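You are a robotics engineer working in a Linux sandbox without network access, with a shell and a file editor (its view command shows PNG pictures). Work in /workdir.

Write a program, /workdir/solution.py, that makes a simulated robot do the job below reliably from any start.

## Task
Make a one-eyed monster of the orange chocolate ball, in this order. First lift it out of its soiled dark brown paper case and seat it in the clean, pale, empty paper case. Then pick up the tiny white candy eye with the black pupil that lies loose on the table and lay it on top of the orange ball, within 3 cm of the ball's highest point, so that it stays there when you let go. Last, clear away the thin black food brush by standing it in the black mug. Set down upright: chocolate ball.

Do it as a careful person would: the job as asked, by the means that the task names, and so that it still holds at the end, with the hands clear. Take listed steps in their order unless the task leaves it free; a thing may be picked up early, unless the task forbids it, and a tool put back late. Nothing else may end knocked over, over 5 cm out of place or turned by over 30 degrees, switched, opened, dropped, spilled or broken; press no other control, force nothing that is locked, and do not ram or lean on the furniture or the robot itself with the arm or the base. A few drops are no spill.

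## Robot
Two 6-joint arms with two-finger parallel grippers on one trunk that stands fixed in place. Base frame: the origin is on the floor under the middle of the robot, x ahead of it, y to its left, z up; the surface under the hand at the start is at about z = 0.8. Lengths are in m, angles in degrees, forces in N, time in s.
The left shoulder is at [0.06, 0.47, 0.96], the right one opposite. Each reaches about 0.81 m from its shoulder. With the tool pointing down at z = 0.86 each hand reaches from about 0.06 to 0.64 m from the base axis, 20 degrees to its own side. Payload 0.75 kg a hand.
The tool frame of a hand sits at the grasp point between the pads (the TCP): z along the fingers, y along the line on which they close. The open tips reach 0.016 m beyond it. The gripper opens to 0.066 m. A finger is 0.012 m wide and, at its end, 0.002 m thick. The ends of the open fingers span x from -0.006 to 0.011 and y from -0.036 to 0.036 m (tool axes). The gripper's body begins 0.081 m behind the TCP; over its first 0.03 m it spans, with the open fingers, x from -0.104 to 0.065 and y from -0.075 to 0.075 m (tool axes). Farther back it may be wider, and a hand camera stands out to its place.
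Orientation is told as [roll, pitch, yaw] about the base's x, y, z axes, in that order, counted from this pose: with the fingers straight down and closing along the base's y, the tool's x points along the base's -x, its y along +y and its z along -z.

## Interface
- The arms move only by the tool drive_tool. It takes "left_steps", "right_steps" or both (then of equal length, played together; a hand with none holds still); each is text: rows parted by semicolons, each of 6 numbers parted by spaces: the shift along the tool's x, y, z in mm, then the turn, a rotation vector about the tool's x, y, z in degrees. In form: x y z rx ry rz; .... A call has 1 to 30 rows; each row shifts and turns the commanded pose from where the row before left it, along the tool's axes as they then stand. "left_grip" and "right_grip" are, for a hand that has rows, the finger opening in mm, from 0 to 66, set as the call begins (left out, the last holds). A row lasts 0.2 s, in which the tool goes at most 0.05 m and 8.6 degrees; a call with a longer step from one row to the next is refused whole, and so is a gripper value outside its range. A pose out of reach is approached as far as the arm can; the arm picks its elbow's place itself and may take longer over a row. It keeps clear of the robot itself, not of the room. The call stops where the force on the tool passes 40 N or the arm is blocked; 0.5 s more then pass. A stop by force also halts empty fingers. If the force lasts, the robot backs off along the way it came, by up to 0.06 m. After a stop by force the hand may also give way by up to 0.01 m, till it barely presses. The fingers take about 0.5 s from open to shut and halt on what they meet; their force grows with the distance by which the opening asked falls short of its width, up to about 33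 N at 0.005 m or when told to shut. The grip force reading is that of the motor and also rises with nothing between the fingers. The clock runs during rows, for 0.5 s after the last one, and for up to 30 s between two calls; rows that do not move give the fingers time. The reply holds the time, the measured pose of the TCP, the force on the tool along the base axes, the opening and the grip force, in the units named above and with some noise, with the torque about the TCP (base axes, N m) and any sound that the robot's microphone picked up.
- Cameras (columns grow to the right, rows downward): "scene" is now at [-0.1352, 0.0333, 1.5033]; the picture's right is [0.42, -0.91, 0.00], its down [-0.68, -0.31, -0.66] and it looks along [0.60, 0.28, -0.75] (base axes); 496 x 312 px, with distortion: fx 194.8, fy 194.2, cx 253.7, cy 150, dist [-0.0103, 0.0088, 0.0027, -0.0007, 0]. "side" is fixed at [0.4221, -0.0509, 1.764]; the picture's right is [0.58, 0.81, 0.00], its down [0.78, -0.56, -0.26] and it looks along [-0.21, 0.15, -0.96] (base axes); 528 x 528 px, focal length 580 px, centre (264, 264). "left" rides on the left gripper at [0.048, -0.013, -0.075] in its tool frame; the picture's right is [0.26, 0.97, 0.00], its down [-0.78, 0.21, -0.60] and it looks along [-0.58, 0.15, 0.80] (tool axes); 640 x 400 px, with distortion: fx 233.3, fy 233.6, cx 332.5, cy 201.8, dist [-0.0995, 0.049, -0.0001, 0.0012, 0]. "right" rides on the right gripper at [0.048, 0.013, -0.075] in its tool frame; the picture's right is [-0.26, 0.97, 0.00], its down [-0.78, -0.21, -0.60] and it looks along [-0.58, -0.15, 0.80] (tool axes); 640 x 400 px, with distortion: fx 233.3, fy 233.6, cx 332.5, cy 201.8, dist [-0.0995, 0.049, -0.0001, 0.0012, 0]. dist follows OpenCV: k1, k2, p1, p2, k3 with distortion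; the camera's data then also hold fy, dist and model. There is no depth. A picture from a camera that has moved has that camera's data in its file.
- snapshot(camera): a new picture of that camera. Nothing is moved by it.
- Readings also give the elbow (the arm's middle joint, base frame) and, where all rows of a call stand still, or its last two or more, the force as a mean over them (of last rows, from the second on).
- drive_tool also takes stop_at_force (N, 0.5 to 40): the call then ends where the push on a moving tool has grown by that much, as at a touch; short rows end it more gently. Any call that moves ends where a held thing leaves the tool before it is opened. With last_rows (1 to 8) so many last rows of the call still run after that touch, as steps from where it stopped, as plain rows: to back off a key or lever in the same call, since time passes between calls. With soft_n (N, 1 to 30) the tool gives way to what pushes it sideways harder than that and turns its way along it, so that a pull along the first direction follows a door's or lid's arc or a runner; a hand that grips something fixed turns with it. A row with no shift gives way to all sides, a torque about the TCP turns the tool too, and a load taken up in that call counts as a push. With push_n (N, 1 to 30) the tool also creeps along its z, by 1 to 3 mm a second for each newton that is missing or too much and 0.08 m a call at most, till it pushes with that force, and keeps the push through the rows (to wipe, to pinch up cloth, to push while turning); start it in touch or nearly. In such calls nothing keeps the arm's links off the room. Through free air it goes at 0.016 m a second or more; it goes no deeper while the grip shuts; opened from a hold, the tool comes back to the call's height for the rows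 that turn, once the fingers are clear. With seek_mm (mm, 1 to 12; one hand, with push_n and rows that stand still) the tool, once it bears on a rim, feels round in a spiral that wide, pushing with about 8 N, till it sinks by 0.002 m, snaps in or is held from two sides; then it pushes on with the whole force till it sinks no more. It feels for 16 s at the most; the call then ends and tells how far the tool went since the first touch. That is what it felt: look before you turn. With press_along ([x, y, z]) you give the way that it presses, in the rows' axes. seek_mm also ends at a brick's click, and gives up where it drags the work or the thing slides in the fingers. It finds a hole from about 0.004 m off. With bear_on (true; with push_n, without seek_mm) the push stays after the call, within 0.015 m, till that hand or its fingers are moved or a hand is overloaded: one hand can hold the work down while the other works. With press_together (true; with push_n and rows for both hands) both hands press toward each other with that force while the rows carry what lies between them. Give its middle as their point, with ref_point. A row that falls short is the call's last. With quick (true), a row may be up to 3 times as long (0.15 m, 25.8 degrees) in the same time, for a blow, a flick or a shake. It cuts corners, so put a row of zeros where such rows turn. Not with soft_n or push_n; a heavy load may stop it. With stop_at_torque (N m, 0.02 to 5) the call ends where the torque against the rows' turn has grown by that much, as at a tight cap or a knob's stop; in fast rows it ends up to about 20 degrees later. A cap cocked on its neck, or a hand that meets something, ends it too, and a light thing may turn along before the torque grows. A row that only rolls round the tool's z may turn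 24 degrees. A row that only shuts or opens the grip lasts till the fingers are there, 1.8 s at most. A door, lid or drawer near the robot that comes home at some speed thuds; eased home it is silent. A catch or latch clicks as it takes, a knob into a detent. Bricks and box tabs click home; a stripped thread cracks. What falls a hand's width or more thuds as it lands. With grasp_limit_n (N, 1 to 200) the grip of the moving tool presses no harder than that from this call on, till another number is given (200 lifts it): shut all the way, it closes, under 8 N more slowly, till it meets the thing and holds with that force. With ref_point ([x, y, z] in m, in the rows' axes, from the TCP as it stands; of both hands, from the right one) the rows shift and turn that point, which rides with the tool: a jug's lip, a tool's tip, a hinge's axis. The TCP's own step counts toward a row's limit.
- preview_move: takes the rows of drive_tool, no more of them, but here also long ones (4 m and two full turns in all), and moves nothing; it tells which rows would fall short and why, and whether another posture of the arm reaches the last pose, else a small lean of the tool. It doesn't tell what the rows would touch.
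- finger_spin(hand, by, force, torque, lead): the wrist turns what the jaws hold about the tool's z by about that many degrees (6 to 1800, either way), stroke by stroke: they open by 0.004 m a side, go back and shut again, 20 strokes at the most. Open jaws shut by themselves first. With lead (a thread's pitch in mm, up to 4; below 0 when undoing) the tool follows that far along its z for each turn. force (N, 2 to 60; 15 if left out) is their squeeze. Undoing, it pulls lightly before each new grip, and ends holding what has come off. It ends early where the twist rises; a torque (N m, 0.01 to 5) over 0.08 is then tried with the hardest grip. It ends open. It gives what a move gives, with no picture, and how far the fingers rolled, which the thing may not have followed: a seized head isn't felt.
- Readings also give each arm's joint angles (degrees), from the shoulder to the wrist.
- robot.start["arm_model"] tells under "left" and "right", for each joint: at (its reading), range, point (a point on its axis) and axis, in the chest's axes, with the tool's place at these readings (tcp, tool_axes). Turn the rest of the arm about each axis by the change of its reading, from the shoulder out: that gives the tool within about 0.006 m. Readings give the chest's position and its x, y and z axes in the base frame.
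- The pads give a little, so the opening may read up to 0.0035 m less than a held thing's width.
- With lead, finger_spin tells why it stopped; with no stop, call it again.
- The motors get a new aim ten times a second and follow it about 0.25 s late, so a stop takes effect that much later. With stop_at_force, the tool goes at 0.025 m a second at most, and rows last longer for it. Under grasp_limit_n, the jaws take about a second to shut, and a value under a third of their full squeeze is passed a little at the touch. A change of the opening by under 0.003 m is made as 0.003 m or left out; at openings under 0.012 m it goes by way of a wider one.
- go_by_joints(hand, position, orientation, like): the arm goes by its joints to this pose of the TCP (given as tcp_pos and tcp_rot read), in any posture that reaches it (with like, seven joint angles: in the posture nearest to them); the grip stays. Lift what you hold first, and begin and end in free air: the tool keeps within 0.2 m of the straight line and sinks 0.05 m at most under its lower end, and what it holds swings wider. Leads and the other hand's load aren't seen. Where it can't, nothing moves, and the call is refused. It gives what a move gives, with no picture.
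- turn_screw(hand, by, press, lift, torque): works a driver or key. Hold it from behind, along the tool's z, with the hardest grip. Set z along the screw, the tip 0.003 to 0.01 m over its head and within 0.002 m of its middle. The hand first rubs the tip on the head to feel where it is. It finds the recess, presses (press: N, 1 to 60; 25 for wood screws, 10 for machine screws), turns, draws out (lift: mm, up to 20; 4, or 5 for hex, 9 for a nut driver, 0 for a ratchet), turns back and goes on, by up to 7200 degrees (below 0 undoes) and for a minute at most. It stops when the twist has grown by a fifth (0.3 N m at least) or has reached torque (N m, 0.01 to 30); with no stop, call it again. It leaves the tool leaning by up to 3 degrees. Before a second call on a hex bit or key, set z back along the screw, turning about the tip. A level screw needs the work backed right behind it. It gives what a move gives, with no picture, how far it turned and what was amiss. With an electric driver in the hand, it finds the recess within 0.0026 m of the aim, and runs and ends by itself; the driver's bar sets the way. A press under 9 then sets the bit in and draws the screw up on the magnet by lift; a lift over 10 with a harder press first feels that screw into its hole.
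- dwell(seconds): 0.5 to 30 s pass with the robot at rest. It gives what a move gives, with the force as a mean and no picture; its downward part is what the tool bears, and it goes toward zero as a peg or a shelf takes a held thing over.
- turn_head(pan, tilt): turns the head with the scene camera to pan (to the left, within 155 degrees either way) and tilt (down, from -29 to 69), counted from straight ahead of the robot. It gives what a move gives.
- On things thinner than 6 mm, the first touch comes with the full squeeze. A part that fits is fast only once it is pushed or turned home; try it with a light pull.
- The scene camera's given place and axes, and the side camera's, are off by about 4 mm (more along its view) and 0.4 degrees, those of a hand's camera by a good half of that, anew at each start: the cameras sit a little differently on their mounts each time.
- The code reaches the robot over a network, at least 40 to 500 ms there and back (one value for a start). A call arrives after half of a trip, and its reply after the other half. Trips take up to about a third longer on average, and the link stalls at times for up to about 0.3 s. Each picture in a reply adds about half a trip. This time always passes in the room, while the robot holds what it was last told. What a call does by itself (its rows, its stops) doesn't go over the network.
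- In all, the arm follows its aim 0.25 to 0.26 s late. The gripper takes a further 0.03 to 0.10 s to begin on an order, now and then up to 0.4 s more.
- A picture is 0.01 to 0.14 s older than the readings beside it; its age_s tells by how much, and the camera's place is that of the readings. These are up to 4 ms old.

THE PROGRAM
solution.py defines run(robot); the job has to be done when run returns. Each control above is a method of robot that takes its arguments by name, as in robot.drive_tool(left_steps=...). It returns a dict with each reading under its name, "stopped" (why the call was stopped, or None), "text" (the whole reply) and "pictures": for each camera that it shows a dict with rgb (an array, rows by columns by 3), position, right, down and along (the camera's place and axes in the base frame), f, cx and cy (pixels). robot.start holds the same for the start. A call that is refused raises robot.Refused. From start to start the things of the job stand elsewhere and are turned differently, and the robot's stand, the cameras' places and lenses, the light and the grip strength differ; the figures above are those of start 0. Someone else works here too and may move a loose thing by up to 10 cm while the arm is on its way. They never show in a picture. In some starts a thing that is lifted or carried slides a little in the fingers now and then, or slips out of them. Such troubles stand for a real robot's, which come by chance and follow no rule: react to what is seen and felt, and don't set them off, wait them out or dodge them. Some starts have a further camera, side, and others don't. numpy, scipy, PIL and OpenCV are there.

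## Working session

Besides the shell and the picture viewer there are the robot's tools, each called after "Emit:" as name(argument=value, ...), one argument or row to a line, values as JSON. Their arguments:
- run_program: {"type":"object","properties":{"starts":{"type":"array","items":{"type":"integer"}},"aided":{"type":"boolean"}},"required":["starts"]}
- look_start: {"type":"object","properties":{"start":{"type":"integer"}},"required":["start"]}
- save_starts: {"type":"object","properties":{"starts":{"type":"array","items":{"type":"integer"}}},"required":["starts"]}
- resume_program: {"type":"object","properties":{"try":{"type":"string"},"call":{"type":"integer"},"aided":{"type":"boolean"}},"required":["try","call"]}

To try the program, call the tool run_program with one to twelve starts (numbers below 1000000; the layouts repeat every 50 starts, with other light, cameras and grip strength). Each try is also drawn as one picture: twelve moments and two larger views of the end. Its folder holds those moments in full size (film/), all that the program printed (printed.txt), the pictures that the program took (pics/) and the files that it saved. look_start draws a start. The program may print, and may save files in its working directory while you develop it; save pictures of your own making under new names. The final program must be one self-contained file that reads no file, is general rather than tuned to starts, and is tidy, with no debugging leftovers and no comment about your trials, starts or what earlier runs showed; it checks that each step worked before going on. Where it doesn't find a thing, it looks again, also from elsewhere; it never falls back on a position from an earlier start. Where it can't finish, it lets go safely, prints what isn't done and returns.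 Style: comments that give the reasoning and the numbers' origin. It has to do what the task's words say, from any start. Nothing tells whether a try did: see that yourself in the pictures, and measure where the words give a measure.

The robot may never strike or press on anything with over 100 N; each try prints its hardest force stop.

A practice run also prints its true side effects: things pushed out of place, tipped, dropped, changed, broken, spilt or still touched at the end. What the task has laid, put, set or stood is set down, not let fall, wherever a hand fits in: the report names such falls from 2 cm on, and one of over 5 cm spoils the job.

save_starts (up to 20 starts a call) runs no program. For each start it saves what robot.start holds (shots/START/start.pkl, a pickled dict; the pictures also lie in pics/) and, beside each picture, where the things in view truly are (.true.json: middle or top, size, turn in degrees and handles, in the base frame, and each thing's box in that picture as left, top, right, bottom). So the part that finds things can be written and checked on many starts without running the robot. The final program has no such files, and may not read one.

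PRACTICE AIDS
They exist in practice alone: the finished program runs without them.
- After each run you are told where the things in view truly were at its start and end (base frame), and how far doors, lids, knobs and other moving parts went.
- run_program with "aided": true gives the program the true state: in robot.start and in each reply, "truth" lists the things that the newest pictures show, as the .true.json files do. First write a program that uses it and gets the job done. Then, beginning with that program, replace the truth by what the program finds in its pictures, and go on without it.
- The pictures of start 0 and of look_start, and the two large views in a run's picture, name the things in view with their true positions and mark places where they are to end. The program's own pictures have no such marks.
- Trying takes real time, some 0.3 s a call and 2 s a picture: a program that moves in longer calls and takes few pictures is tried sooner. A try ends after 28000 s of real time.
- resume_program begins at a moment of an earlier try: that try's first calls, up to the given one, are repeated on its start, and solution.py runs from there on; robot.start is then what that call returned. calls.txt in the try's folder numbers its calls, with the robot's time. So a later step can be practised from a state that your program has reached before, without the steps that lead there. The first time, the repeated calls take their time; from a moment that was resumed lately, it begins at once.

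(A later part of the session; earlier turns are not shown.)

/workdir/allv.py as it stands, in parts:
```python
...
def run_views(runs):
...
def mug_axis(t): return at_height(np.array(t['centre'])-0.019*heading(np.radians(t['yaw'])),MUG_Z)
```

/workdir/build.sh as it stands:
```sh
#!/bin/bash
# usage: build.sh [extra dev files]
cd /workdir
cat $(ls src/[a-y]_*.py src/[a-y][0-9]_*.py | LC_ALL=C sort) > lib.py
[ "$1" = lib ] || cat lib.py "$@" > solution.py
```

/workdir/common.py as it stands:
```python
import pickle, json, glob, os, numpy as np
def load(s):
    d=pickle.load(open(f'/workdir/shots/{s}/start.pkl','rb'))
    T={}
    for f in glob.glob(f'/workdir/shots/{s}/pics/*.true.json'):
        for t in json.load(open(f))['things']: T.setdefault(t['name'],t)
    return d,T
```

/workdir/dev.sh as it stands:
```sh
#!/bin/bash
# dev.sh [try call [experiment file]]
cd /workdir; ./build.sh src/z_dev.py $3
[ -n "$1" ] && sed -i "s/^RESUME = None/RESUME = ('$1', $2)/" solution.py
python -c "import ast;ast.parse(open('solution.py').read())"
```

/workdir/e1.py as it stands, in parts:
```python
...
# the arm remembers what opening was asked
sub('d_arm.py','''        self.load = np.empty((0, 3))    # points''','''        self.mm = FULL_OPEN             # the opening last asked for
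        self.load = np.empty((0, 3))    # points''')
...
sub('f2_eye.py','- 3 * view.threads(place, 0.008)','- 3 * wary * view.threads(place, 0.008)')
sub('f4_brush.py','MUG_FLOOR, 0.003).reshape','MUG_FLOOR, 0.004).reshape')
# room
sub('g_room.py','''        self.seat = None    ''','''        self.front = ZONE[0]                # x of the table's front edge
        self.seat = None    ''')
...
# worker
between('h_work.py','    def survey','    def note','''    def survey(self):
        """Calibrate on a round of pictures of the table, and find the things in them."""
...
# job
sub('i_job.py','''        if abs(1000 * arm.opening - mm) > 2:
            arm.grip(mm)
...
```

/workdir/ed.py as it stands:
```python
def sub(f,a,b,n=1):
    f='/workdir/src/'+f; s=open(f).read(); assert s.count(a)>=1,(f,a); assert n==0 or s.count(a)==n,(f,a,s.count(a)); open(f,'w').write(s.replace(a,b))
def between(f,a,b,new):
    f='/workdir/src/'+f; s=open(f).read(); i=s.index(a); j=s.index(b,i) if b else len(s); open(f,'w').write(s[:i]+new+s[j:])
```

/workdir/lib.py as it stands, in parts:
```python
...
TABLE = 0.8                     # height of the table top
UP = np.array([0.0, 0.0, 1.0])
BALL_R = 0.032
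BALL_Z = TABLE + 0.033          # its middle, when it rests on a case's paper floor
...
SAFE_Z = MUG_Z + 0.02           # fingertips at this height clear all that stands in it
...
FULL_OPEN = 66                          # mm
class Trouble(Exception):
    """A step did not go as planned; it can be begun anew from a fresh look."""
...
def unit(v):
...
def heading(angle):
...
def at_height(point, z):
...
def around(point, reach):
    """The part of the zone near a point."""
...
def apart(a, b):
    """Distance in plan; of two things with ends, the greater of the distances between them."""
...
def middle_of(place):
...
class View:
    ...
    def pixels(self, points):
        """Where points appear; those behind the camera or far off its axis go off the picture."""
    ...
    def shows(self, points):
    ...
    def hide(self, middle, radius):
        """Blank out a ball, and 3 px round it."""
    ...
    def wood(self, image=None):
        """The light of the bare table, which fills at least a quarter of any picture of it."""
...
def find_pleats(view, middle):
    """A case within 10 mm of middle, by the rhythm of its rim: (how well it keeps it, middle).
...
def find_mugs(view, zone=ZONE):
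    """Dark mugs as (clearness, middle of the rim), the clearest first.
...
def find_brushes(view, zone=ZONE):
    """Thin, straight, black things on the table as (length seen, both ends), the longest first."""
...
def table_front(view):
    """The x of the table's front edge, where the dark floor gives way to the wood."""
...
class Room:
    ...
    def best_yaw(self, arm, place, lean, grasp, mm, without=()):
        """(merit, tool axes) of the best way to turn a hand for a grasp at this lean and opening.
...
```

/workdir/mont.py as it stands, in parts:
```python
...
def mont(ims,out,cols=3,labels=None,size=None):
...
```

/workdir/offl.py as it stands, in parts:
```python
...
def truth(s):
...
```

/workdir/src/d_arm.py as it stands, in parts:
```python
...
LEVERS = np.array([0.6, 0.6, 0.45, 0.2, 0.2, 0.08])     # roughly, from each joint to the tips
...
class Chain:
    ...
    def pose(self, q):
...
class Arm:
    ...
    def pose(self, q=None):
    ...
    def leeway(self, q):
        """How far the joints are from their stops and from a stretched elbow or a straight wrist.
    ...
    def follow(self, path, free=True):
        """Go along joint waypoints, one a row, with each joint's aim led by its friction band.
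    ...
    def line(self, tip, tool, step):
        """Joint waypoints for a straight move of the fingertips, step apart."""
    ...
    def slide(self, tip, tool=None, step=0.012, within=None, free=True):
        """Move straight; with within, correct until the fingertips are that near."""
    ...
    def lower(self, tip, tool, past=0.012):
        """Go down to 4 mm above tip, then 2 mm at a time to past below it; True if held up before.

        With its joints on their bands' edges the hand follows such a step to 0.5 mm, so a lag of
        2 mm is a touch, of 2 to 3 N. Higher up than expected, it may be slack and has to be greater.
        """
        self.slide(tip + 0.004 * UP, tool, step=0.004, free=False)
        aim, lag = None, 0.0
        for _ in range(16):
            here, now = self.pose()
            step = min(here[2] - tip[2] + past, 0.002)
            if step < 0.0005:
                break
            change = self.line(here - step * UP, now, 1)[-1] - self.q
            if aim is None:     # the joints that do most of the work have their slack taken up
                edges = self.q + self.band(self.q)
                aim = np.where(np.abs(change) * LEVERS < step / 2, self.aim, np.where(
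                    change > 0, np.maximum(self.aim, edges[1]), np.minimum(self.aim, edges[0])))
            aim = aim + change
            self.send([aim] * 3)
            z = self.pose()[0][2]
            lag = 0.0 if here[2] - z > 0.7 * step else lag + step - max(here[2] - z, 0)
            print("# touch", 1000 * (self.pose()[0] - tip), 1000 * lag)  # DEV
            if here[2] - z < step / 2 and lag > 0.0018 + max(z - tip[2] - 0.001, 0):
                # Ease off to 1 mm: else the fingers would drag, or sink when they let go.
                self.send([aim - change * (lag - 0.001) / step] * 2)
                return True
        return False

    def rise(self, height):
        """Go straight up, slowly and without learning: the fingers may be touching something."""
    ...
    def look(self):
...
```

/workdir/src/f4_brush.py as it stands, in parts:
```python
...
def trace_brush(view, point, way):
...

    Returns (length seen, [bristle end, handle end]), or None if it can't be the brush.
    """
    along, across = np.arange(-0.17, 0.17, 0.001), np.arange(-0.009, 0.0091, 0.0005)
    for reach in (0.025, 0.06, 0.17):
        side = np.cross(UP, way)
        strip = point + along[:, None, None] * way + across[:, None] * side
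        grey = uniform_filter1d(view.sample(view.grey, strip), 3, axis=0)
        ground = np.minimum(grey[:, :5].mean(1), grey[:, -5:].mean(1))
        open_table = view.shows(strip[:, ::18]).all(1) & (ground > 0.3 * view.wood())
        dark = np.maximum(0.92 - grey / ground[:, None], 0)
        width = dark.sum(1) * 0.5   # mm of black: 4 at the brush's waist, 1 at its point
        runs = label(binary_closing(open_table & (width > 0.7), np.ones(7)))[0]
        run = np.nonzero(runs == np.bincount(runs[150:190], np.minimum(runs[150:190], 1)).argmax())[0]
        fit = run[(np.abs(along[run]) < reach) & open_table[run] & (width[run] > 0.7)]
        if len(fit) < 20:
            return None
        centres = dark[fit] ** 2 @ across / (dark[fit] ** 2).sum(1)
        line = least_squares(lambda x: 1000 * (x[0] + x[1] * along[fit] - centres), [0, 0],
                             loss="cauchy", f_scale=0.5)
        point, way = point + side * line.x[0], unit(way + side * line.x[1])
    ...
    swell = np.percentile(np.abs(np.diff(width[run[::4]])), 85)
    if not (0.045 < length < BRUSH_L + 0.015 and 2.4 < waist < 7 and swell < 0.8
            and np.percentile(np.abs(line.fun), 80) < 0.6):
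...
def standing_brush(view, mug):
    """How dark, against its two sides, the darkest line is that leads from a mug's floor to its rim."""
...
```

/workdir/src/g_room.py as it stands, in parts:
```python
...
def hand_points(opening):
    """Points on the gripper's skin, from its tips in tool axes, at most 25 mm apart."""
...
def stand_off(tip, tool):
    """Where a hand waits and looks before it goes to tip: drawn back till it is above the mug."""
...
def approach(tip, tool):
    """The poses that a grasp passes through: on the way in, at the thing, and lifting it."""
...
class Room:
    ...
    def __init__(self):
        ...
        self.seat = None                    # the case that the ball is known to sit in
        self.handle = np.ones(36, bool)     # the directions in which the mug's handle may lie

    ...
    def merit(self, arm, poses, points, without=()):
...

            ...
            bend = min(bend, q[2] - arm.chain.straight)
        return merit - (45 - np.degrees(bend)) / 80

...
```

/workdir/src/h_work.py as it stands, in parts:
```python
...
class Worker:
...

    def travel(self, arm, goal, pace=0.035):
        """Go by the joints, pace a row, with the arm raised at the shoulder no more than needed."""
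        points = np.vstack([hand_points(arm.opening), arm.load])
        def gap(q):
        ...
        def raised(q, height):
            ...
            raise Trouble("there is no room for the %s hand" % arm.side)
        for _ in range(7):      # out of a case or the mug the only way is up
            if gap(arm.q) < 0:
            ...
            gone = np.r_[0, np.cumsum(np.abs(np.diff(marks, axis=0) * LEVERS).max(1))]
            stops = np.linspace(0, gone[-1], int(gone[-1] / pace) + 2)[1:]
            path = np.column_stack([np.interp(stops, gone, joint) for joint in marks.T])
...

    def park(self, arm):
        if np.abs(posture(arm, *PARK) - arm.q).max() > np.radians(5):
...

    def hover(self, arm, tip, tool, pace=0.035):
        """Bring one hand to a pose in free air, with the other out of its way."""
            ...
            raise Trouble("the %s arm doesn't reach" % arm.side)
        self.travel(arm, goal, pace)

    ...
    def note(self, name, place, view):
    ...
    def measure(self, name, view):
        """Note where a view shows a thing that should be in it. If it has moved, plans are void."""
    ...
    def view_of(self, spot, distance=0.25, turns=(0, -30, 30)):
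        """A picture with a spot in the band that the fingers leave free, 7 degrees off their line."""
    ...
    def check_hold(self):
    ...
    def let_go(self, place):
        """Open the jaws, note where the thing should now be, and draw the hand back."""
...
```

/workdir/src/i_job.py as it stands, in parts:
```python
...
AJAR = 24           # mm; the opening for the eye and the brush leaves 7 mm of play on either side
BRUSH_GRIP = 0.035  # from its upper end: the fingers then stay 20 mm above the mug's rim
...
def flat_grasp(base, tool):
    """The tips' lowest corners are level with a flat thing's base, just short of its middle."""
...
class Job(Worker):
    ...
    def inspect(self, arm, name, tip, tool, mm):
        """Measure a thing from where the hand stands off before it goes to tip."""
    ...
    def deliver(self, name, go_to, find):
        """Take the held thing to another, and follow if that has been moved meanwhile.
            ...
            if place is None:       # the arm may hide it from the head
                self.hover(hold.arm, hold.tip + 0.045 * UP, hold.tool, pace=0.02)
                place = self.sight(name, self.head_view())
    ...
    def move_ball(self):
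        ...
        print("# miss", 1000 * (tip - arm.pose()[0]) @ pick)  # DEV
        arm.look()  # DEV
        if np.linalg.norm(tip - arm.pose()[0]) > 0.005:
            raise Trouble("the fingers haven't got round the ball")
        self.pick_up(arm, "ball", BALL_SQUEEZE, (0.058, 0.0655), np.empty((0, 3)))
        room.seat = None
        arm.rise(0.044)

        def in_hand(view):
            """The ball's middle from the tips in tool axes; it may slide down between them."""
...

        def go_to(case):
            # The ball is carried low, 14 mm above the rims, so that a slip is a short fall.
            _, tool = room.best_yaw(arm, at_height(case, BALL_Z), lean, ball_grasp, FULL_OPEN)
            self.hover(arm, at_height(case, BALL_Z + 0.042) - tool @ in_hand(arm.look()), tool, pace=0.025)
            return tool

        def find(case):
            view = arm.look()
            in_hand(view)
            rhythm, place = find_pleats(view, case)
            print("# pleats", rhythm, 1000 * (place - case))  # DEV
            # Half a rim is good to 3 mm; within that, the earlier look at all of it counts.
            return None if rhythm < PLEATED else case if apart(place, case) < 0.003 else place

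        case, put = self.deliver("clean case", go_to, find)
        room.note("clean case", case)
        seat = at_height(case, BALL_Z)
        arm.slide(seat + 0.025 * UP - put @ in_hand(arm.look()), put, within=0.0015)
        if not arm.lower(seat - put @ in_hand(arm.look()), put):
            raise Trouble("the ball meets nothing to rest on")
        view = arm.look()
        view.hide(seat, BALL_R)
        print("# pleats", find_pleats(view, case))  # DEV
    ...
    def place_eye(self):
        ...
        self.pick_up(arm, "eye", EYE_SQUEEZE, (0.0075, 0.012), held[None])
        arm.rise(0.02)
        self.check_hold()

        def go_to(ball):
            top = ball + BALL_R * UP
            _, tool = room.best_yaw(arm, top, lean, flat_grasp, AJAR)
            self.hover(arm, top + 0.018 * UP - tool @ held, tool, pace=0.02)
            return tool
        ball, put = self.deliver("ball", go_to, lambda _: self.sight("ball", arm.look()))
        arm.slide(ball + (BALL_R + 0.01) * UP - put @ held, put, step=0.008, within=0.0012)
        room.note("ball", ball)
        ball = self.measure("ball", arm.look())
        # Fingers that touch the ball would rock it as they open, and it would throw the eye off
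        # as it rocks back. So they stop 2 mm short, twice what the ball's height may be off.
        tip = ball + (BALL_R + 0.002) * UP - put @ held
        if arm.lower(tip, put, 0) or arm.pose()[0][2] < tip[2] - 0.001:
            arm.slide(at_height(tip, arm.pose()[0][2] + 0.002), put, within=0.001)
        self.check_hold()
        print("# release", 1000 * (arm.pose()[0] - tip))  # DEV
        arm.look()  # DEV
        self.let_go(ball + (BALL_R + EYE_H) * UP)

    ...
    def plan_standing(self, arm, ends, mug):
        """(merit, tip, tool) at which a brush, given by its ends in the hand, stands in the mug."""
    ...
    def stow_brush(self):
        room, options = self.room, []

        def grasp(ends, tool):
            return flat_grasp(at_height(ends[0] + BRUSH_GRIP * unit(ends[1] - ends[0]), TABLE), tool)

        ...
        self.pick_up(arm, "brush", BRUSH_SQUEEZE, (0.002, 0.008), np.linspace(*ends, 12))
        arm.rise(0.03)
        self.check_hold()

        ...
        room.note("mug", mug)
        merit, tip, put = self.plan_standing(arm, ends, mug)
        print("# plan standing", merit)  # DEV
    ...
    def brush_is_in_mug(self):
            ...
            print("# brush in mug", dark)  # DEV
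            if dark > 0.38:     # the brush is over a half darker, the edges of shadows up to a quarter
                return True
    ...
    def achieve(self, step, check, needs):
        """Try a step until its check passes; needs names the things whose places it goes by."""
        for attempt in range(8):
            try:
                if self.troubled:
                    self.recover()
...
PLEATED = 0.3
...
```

```bash
cd /workdir && python - <<'E'
from ed import *
sub('d_arm.py',"0.0018 + max(z - tip[2] - 0.001, 0):","0.0018 + np.clip(z - tip[2] - 0.001, 0, 0.003):")
sub('f4_brush.py','''        ground = np.minimum(grey[:, :5].mean(1), grey[:, -5:].mean(1))
        open_table = view.shows(strip[:, ::18]).all(1) & (ground > 0.3 * view.wood())
        dark = np.maximum(0.92 - grey / ground[:, None], 0)
''','''        shown = view.shows(strip)
        # A finger may hide the table on one side.
        ground = np.where(shown[:, ::36], np.c_[grey[:, :5].mean(1), grey[:, -5:].mean(1)], 999).min(1)
        open_table = shown[:, 10:27].all(1) & (0.3 * view.wood() < ground) & (ground < 999)
        dark = np.maximum(0.92 - grey / ground[:, None], 0) * shown
''')
between('h_work.py','        for _ in range(7):      # out of a case','    def park','''        # Off the table, and out of a case or the mug, the only way is up.
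        (tip, tool), lift = arm.pose(), [arm.q]
        while len(lift) < 16 and (gap(lift[-1]) < 0 or arm.pose(lift[-1])[0][2] < TABLE + 0.018):
            lift.append(arm.line(tip + 0.01 * len(lift) * UP, tool, 1)[-1])
        start = lift[-1]
        enough = min(0.02, gap(start), gap(goal)) - 0.002
        # A load is kept low, so that a slip is a short fall; else the way leads over anything.
        lowest = min(arm.pose(start)[0][2], arm.pose(goal)[0][2]) if self.hold else SAFE_Z
        for height in np.arange(lowest, 1.2, 0.012):
            marks = np.array([start] + [raised(q, height) for q in np.linspace(start, goal, 7)] + [goal])
            gone = np.r_[0, np.cumsum(np.abs(np.diff(marks, axis=0) * LEVERS).max(1))]
            stops = np.linspace(0, gone[-1], int(gone[-1] / pace) + 2)[1:]
            path = np.column_stack([np.interp(stops, gone, joint) for joint in marks.T])
            if all(arm.leeway(q) > -np.radians(3.5) and gap(q) >= enough for q in path):
                return arm.follow(lift[1:] + list(path))
        raise Trouble("the %s arm finds no free way" % arm.side)

''')
sub('h_work.py','''def travel(self, arm, goal, pace=0.035):
        """Go by the joints, pace a row, with''','''def travel(self, arm, goal):
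        """Go by the joints, 35 mm a row, with''')
sub('h_work.py','gone[-1] / pace','gone[-1] / 0.035')
sub('h_work.py','tool, pace=0.035):','tool):')
sub('h_work.py','self.travel(arm, goal, pace)','self.travel(arm, goal)')
sub('h_work.py',', pace=0.02)',')')
sub('i_job.py',', pace=0.02)',')',0)
sub('i_job.py','''        room.seat = None
        arm.rise(0.044)
''','''        room.seat = None
''')
between('i_job.py','        def go_to(case):','        view = arm.look()\n        view.hide(seat','''        def go_to(case):
            # The ball is carried low, 14 mm above the rims, so that a slip is a short fall.
            _, tool = room.best_yaw(arm, at_height(case, BALL_Z), lean, ball_grasp, FULL_OPEN)
            self.hover(arm, at_height(case, BALL_Z + 0.042) - tool @ held, tool)
            return tool

        def find(case):
            view = arm.look()
            held[:] = in_hand(view)
            rhythm, place = find_pleats(view, case)
            print("# pleats", rhythm, 1000 * (place - case))  # DEV
            # Half a rim is good to 3 mm; within that, the earlier look at all of it counts.
            return None if rhythm < PLEATED else case if apart(place, case) < 0.003 else place

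        held = in_hand(arm.look())
        case, put = self.deliver("clean case", go_to, find)
        room.note("clean case", case)
        seat = at_height(case, BALL_Z)
        arm.slide(seat + 0.016 * UP - put @ held, put, step=0.008, within=0.003)
        if not arm.lower(seat - put @ in_hand(arm.look()), put):
            raise Trouble("the ball meets nothing to rest on")
''')
sub('i_job.py','''        arm.rise(0.02)
        self.check_hold()

        def go_to(ball):''','''
        def go_to(ball):''')
sub('i_job.py','top + 0.018 * UP - tool @ held','top + 0.016 * UP - tool @ held')
between('i_job.py','        arm.slide(ball + (BALL_R + 0.01) * UP','        print("# release"','''        room.note("ball", ball)
        # Fingers that touch the ball would rock it as they open, and it would throw the eye off
        # as it rocks back. So they stop 3 mm short, more than the ball's height may be off.
        tip = ball + (BALL_R + 0.003) * UP - put @ held
        for _ in range(4):
            arm.slide(tip, put, step=0.005, free=False)
            print("# over ball", 1000 * (arm.pose()[0] - tip))  # DEV
            if abs(arm.pose()[0][2] - tip[2]) < 0.002 and apart(arm.pose()[0], tip) < 0.004:
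                break
        self.check_hold()
''')
sub('i_job.py','''        arm.look()  # DEV
        self.let_go(ball +''','''        self.let_go(ball +''')
between('i_job.py','        arm.rise(0.03)\n        self.check_hold()','        merit, tip, put = self.plan_standing(arm, ends, mug)','''''')
sub('i_job.py','''        room, options = self.room, []

        def grasp(ends, tool):''','''        room, options = self.room, []
        mug = self.measure("mug", self.view_of(room.at["mug"]))

        def grasp(ends, tool):''')
E
sed -n '/def stow_brush/,/def brush_is_in/p' src/i_job.py; timeout 500 python t24.py brush 012_start1 012_start8 013_start5 015_start1 015_start6 015_start10
```

```text
    def stow_brush(self):
        room, options = self.room, []
        mug = self.measure("mug", self.view_of(room.at["mug"]))

        def grasp(ends, tool):
            return flat_grasp(at_height(ends[0] + BRUSH_GRIP * unit(ends[1] - ends[0]), TABLE), tool)

        # The hand may face along the brush or against it. The bristles belong on top (order 1).
        for arm, order, facing, lean in itertools.product(self.arms, (1, -1), (1, -1), range(0, 50, 10)):
            ends = room.at["brush"][::order]
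            way = facing * (ends[1] - ends[0])
            pick = attitude(np.arctan2(way[1], way[0]), np.radians(facing * lean))
            tip = grasp(ends, pick)
            merit = room.merit(arm, approach(tip, pick), hand_points(AJAR / 1000), ["brush"])
            if merit > -5:
                merit = min(merit, self.plan_standing(arm, (ends - tip) @ pick, room.at["mug"])[0])
                options.append((merit + 0.3 * order + 0.05 * facing - abs(lean - 20) / 200, arm, order, pick, facing, lean))
        if not options or best(options)[0] < -5:
            raise Trouble("neither hand can take the brush to the mug")
        merit, arm, order, pick, facing, lean = best(options)
        print("# plan brush", arm.side, merit, order, facing, lean)  # DEV

        ends = self.inspect(arm, "brush", grasp(room.at["brush"][::order], pick), pick, AJAR)[::order]
        arm.slide(grasp(ends, pick) + 0.012 * UP, pick, within=0.002)
        shift = brush_nearby(arm.look(), ends[0] + BRUSH_GRIP * unit(ends[1] - ends[0]), unit(ends[1] - ends[0]))
        if shift is None:
            raise room.lose("brush")
        ends = ends + shift
        if not arm.lower(grasp(ends, pick), pick):
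            raise Trouble("the fingers don't meet the table")
        ends = (ends - grasp(ends, pick)) @ pick
        arm.look()  # DEV
        self.pick_up(arm, "brush", BRUSH_SQUEEZE, (0.002, 0.008), np.linspace(*ends, 12))
        merit, tip, put = self.plan_standing(arm, ends, mug)
        print("# plan standing", merit)  # DEV
        if merit < -5:
            raise Trouble("this hand can't stand the brush in the mug")
        self.hover(arm, tip + 0.115 * UP, put)
        self.check_hold()
        self.watch_mug()
        arm.slide(tip + 0.015 * UP, put)
        self.check_hold()
        arm.lower(tip, put)
        self.watch_mug()
        self.let_go(None)
        room.at["standing brush"] = mug + 0.04 * UP

    def brush_is_in_mug(self):
scene 39 missed 30 [0.15 0.15 0.15 0.15 0.15]
[(-9.0, '012_8', 34, 1.0, 0.81), (-9.0, '012_8', 37, 1.0, 0.81), (-9.0, '012_8', 40, 1.0, 0.81), (-9.0, '012_8', 72, 1.0, 0.81), (-9.0, '012_8', 103, 1.0, 0.81), (-9.0, '012_8', 149, 1.0, 0.81), (-9.0, '015_10', 34, 1.0, 0.81), (-9.0, '015_10', 37, 1.0, 0.81), (-9.0, '015_10', 40, 1.0, 0.81), (-9.0, '015_10', 73, 1.0, 0.81), (-9.0, '015_10', 116, 1.0, 0.81), (-9.0, '015_1', 34, 1.0, 0.83)]
hand 74 missed 19 [0.09 0.1  0.11 0.13 0.15]
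[(-9.0, '015_10', 124, 0.7, 0.09), (-9.0, '015_10', 129, 0.7, 0.09), (-9.0, '013_5', 195, 1.0, 0.18), (-9.0, '013_5', 199, 1.0, 0.2), (-9.0, '013_5', 201, 1.0, 0.21), (-9.0, '015_1', 158, 0.9, 0.21), (-9.0, '015_1', 142, 0.9, 0.21), (-9.0, '013_5', 188, 1.0, 0.24), (-9.0, '012_8', 180, 1.0, 0.24), (-9.0, '013_5', 190, 1.0, 0.24), (-9.0, '015_6', 143, 1.0, 0.24), (-9.0, '015_10', 143, 1.0, 0.24)]
false 25
0.15 ('013_start5', 207, 'left', array([ 0.18, -0.  ,  0.8 ]), array([-0.24, -0.25, -0.07]))
0.11 ('015_start1', 40, 'scene', array([ 0.27, -0.21,  0.8 ]), array([-0.06, -0.24,  0.  ]))
0.11 ('015_start1', 162, 'scene', array([ 0.27, -0.21,  0.8 ]), array([-0.06, -0.24,  0.  ]))
0.11 ('012_start1', 34, 'scene', array([ 0.27, -0.21,  0.8 ]), array([-0.06, -0.24,  0.  ]))
0.11 ('012_start1', 72, 'scene', array([ 0.27, -0.21,  0.8 ]), array([-0.06, -0.24,  0.  ]))
0.11 ('015_start1', 34, 'scene', array([ 0.27, -0.21,  0.8 ]), array([-0.06, -0.24,  0.  ]))
0.11 ('012_start1', 40, 'scene', array([ 0.27, -0.21,  0.8 ]), array([-0.06, -0.24,  0.  ]))
0.11 ('012_start1', 129, 'scene', array([ 0.27, -0.21,  0.8 ]), array([-0.06, -0.24,  0.  ]))
0.11 ('015_start10', 147, 'scene', array([ 0.21, -0.21,  0.8 ]), array([-0.17, -0.49, -0.07]))
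0.1 ('013_start5', 116, 'scene', array([ 0.21, -0.21,  0.8 ]), array([-0.07, -0.39,  0.  ]))
```

```bash
cd /workdir && cat > t38.py <<'E'
from allv import *
keep=[]
for run in ['012_start1','012_start8','013_start5','015_start1','015_start6','015_start7','015_start9','015_start10','015_start11','015_start12']:
  front=None
  for v in run_views([run]):
    if v.cam=='scene':
        front=front or table_front(v); continue
    v.arm=None; v.rgb=v.rgb.astype(np.uint8); v.grey=None; v.truth={k:t for k,t in v.truth.items() if k in('food brush','mug','candy eye','chocolate bomb','paper case')}; keep.append(v)
  for v in keep:
    if v.run==run: v.front=front
pickle.dump(keep,open('handviews.pkl','wb')); print(len(keep))
E
timeout 550 python t38.py; cat > hv.py <<'E'
from offl import *
from allv import mug_axis
import copy
def hand_views():
    for v in pickle.load(open('/workdir/handviews.pkl','rb')):
        v=copy.copy(v); v.rgb=v.rgb.astype(np.float32); v.grey=v.rgb[...,0]+v.rgb[...,1]+10; v.tag='%s_%s:%d'%(v.run[1:3],v.run[9:],v.n); yield v
E
cat > t39.py <<'E'
from hv import *
miss=[];n=0
for v in hand_views():
    if 'food brush' not in v.truth: continue
    b=v.truth['food brush']; c=np.array(b['centre']); w=heading(np.radians(b['yaw'])); got=False
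    for s,p in find_brushes(v):
        if apart(middle_of(p),c)<0.015: got=True
        elif middle_of(p)[0]>v.front-0.012: print('false',v.tag,round(s,3),p.ravel(),c,v.front)
    if c[2]<0.806 and v.shows(c+np.linspace(-0.076,0.076,30)[:,None]*w).mean()>0.45:
        n+=1
        if not got: miss.append((v.tag,round(float(np.linalg.norm(c-v.place)),2)))
print(n,miss)
E
timeout 500 python t39.py
```

```text
433
false 15_1:6 0.059 [ 0.38  0.1   0.8   0.29 -0.03  0.8 ] [0.32 0.03 0.8 ] 0.29000000000000015
false 15_11:88 0.059 [ 0.49 -0.05  0.8   0.6  -0.16  0.8 ] [0.35 0.23 0.8 ] 0.27600000000000013
false 15_12:75 0.056 [ 0.49 -0.1   0.8   0.6  -0.21  0.8 ] [0.33 0.12 0.8 ] 0.28400000000000014
false 15_12:146 0.069 [0.42 0.22 0.8  0.52 0.34 0.8 ] [0.45 0.29 0.88] 0.28400000000000014
121 [('12_1:4', 0.39), ('12_1:6', 0.3), ('12_1:19', 0.43), ('13_5:31', 0.36), ('15_1:4', 0.39), ('15_1:6', 0.3), ('15_1:19', 0.43), ('15_1:142', 0.21), ('15_1:158', 0.21), ('15_6:57', 0.22), ('15_6:62', 0.21), ('15_6:73', 0.14), ('15_7:36', 0.26), ('15_10:31', 0.39), ('15_10:111', 0.26), ('15_10:118', 0.1), ('15_10:124', 0.09)]
```

View /workdir/pics/a.png

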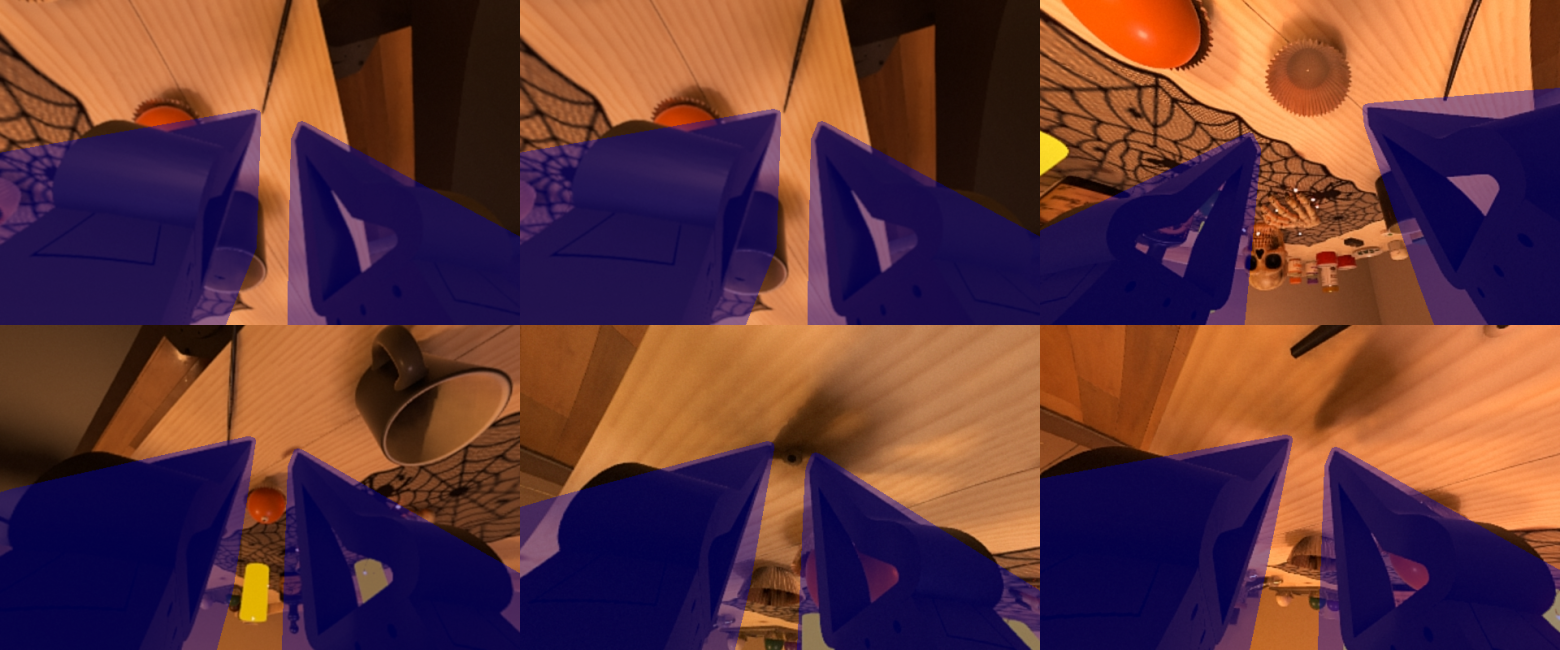

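```bash
cd /workdir && python - <<'E'
from ed import *
sub('f4_brush.py','0.045 < length','0.062 < length')
sub('i_job.py','''        def grasp(ends, tool):
            return flat_grasp(at_height(ends[0] + BRUSH_GRIP * unit(ends[1] - ends[0]), TABLE), tool)
''','''        def grasp(ends, tool, along=BRUSH_GRIP):
            return flat_grasp(at_height(ends[0] + along * unit(ends[1] - ends[0]), TABLE), tool)
''')
sub('i_job.py','''            merit = room.merit(arm, approach(tip, pick), hand_points(AJAR / 1000), ["brush"])
''','''            poses = approach(tip, pick) + [(stand_off(grasp(ends, pick, 0.015), pick), pick)]
            merit = room.merit(arm, poses, hand_points(AJAR / 1000), ["brush"])
''')
sub('i_job.py','''        ends = self.inspect(arm, "brush", grasp(room.at["brush"][::order], pick), pick, AJAR)[::order]
''','''        # The look is aimed nearer to the end than the grasp, so that no finger hides that end.
        ends = self.inspect(arm, "brush", grasp(room.at["brush"][::order], pick, 0.015), pick, AJAR)[::order]
''')
sub('g_room.py','''        self.handle = np.ones''','''        self.whim = 0.0                     # chance in the merits, so that a retry goes another way
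        self.dice = np.random.default_rng(0)
        self.handle = np.ones''')
sub('g_room.py','''        return merit - (45 - np.degrees(bend)) / 80''','''        return merit - (45 - np.degrees(bend)) / 80 + self.whim * self.dice.random()''')
sub('i_job.py','''        for attempt in range(8):
            try:''','''        for attempt in range(8):
            self.room.whim = min(0.12 * max(attempt - 1, 0), 0.4)
            try:''')
E
cat > t41.py <<'E'
from hv import *
sel=[]
for v in hand_views():
    if v.tag in ('15_6:143','15_9:124','15_12:146','15_7:132','15_10:143','15_11:134'):
        v.mug=find_mugs(v,around(mug_axis(v.truth['mug']),0.03))[0][1]; sel.append((standing_brush(v,v.mug),v))
ims=[];lab=[]
for s,v in sel:
    c=v.pixels(v.mug); r=v.f*0.075/np.linalg.norm(v.mug-v.place)
    ims.append(np.clip(255*(cv2.getRectSubPix(v.rgb,(int(2*r),int(2*r)),tuple(map(float,c)))/255)**0.7,0,255).astype(np.uint8)); lab.append('%s %.2f'%(v.tag,s))
mont(ims,'pics/a.png',6,labels=lab,size=(250,250))
E
python t41.py
```

```text
(no output)
```

View /workdir/pics/a.png

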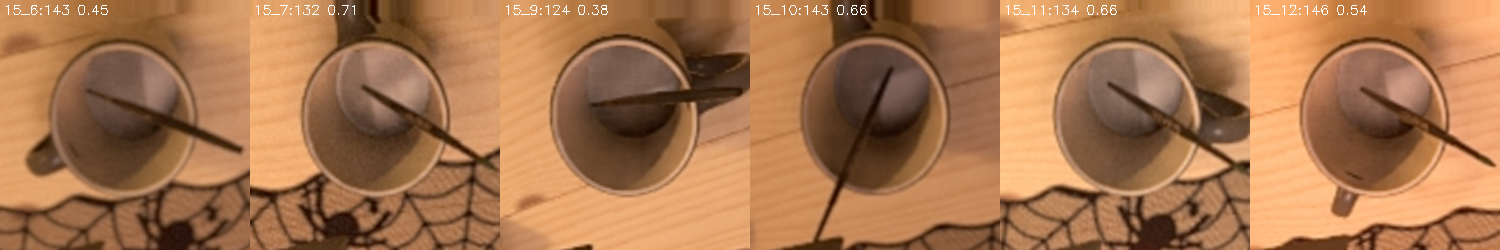

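```bash
cd /workdir && python - <<'E'
from ed import *
sub('i_job.py',"if dark > 0.38:     # the brush is over a half darker, the edges of shadows up to a quarter","if dark > 0.31:     # the brush is 0.4 to 0.7 darker, the edge of a shadow up to a quarter")
E
./dev.sh; cat > sm.py <<'E'
# sm.py BATCH : compact verdicts from the logged truth
import sys,glob,pickle,re,numpy as np
for d in sorted(glob.glob('runs/%s_start*'%sys.argv[1]),key=lambda d:int(d.split('start')[1])):
    start,log=pickle.load(open(d+'/log.pkl','rb')); T={}; holds=[]; t0=None
    for name,kw,r in [('s',{},start)]+log:
        if not isinstance(r,dict): continue
        for t in r.get('truth',[]): T[t['name']]=t
        g=kw.get('left_grip',kw.get('right_grip'))
        if g==0 and t0 is None: t0=r['t']
        elif g and t0: holds.append(round(r['t']-t0)); t0=None
    out=open(d+'/out.txt').read(); s=''
    if 'chocolate bomb' in T:
        c=lambda n:np.array(T[n]['centre'])*1000
        s='ball %.0f tilt %.0f eye %.0f z%.0f tilt %.0f brush z%.0f'%(np.linalg.norm((c('chocolate bomb')-c('paper case'))[:2]),T['chocolate bomb']['tilt'],np.linalg.norm((c('chocolate bomb')-c('candy eye'))[:2]),c('candy eye')[2],T['candy eye']['tilt'],c('food brush')[2])
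    print(d[9:],s,'holds',holds,'slide',[m for m in re.findall(r'in hand \[\s*\S+\s+\S+\s+([-\d.]+)',out)],'order',re.findall(r'plan brush \w+ \S+ (\S+)',out),'dark',[x[:4] for x in re.findall(r'in mug (\S+)',out)])
E
python sm.py 015
```

```text
start1 ball 2 tilt 0 eye 3 z867 tilt 5 brush z803 holds [29, 19] slide ['-5.65', '-5.09', '-5.02', '-5.47'] order ['1', '1', '1', '1', '1', '1', '1', '1'] dark []
start3 ball 3 tilt 0 eye 44 z805 tilt 103 brush z803 holds [21, 8, 20] slide ['-6.11', '0.75', '0.74', '0.69'] order [] dark []
start6 ball 2 tilt 0 eye 4 z867 tilt 6 brush z869 holds [22, 21, 28] slide ['-5.91', '-5.56', '-5.52', '-5.84'] order ['-1', '-1'] dark ['0.44']
start7 ball 1 tilt 0 eye 4 z867 tilt 5 brush z875 holds [23, 29, 34] slide ['-5.59', '-5.58', '-5.58', '-5.61'] order ['1'] dark ['0.71']
start9 ball 1 tilt 0 eye 2 z867 tilt 3 brush z869 holds [19, 14, 24] slide ['-5.82', '-5.89', '-6.01', '-5.99'] order ['-1'] dark ['0.38']
start10 ball 3 tilt 0 eye 5 z867 tilt 8 brush z875 holds [22, 17, 24] slide ['-6.39', '-6.09', '-6.18', '-6.14'] order ['1', '1'] dark ['0.67']
start11 ball 2 tilt 0 eye 7 z866 tilt 13 brush z874 holds [26, 23, 28] slide ['-6.93', '-6.8', '-6.85', '-6.8'] order ['1'] dark ['0.66']
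start12 ball 2 tilt 0 eye 4 z867 tilt 6 brush z875 holds [26, 25, 29] slide ['-6.05', '-5.68', '-5.77', '-6.21'] order ['1'] dark ['0.53']
```

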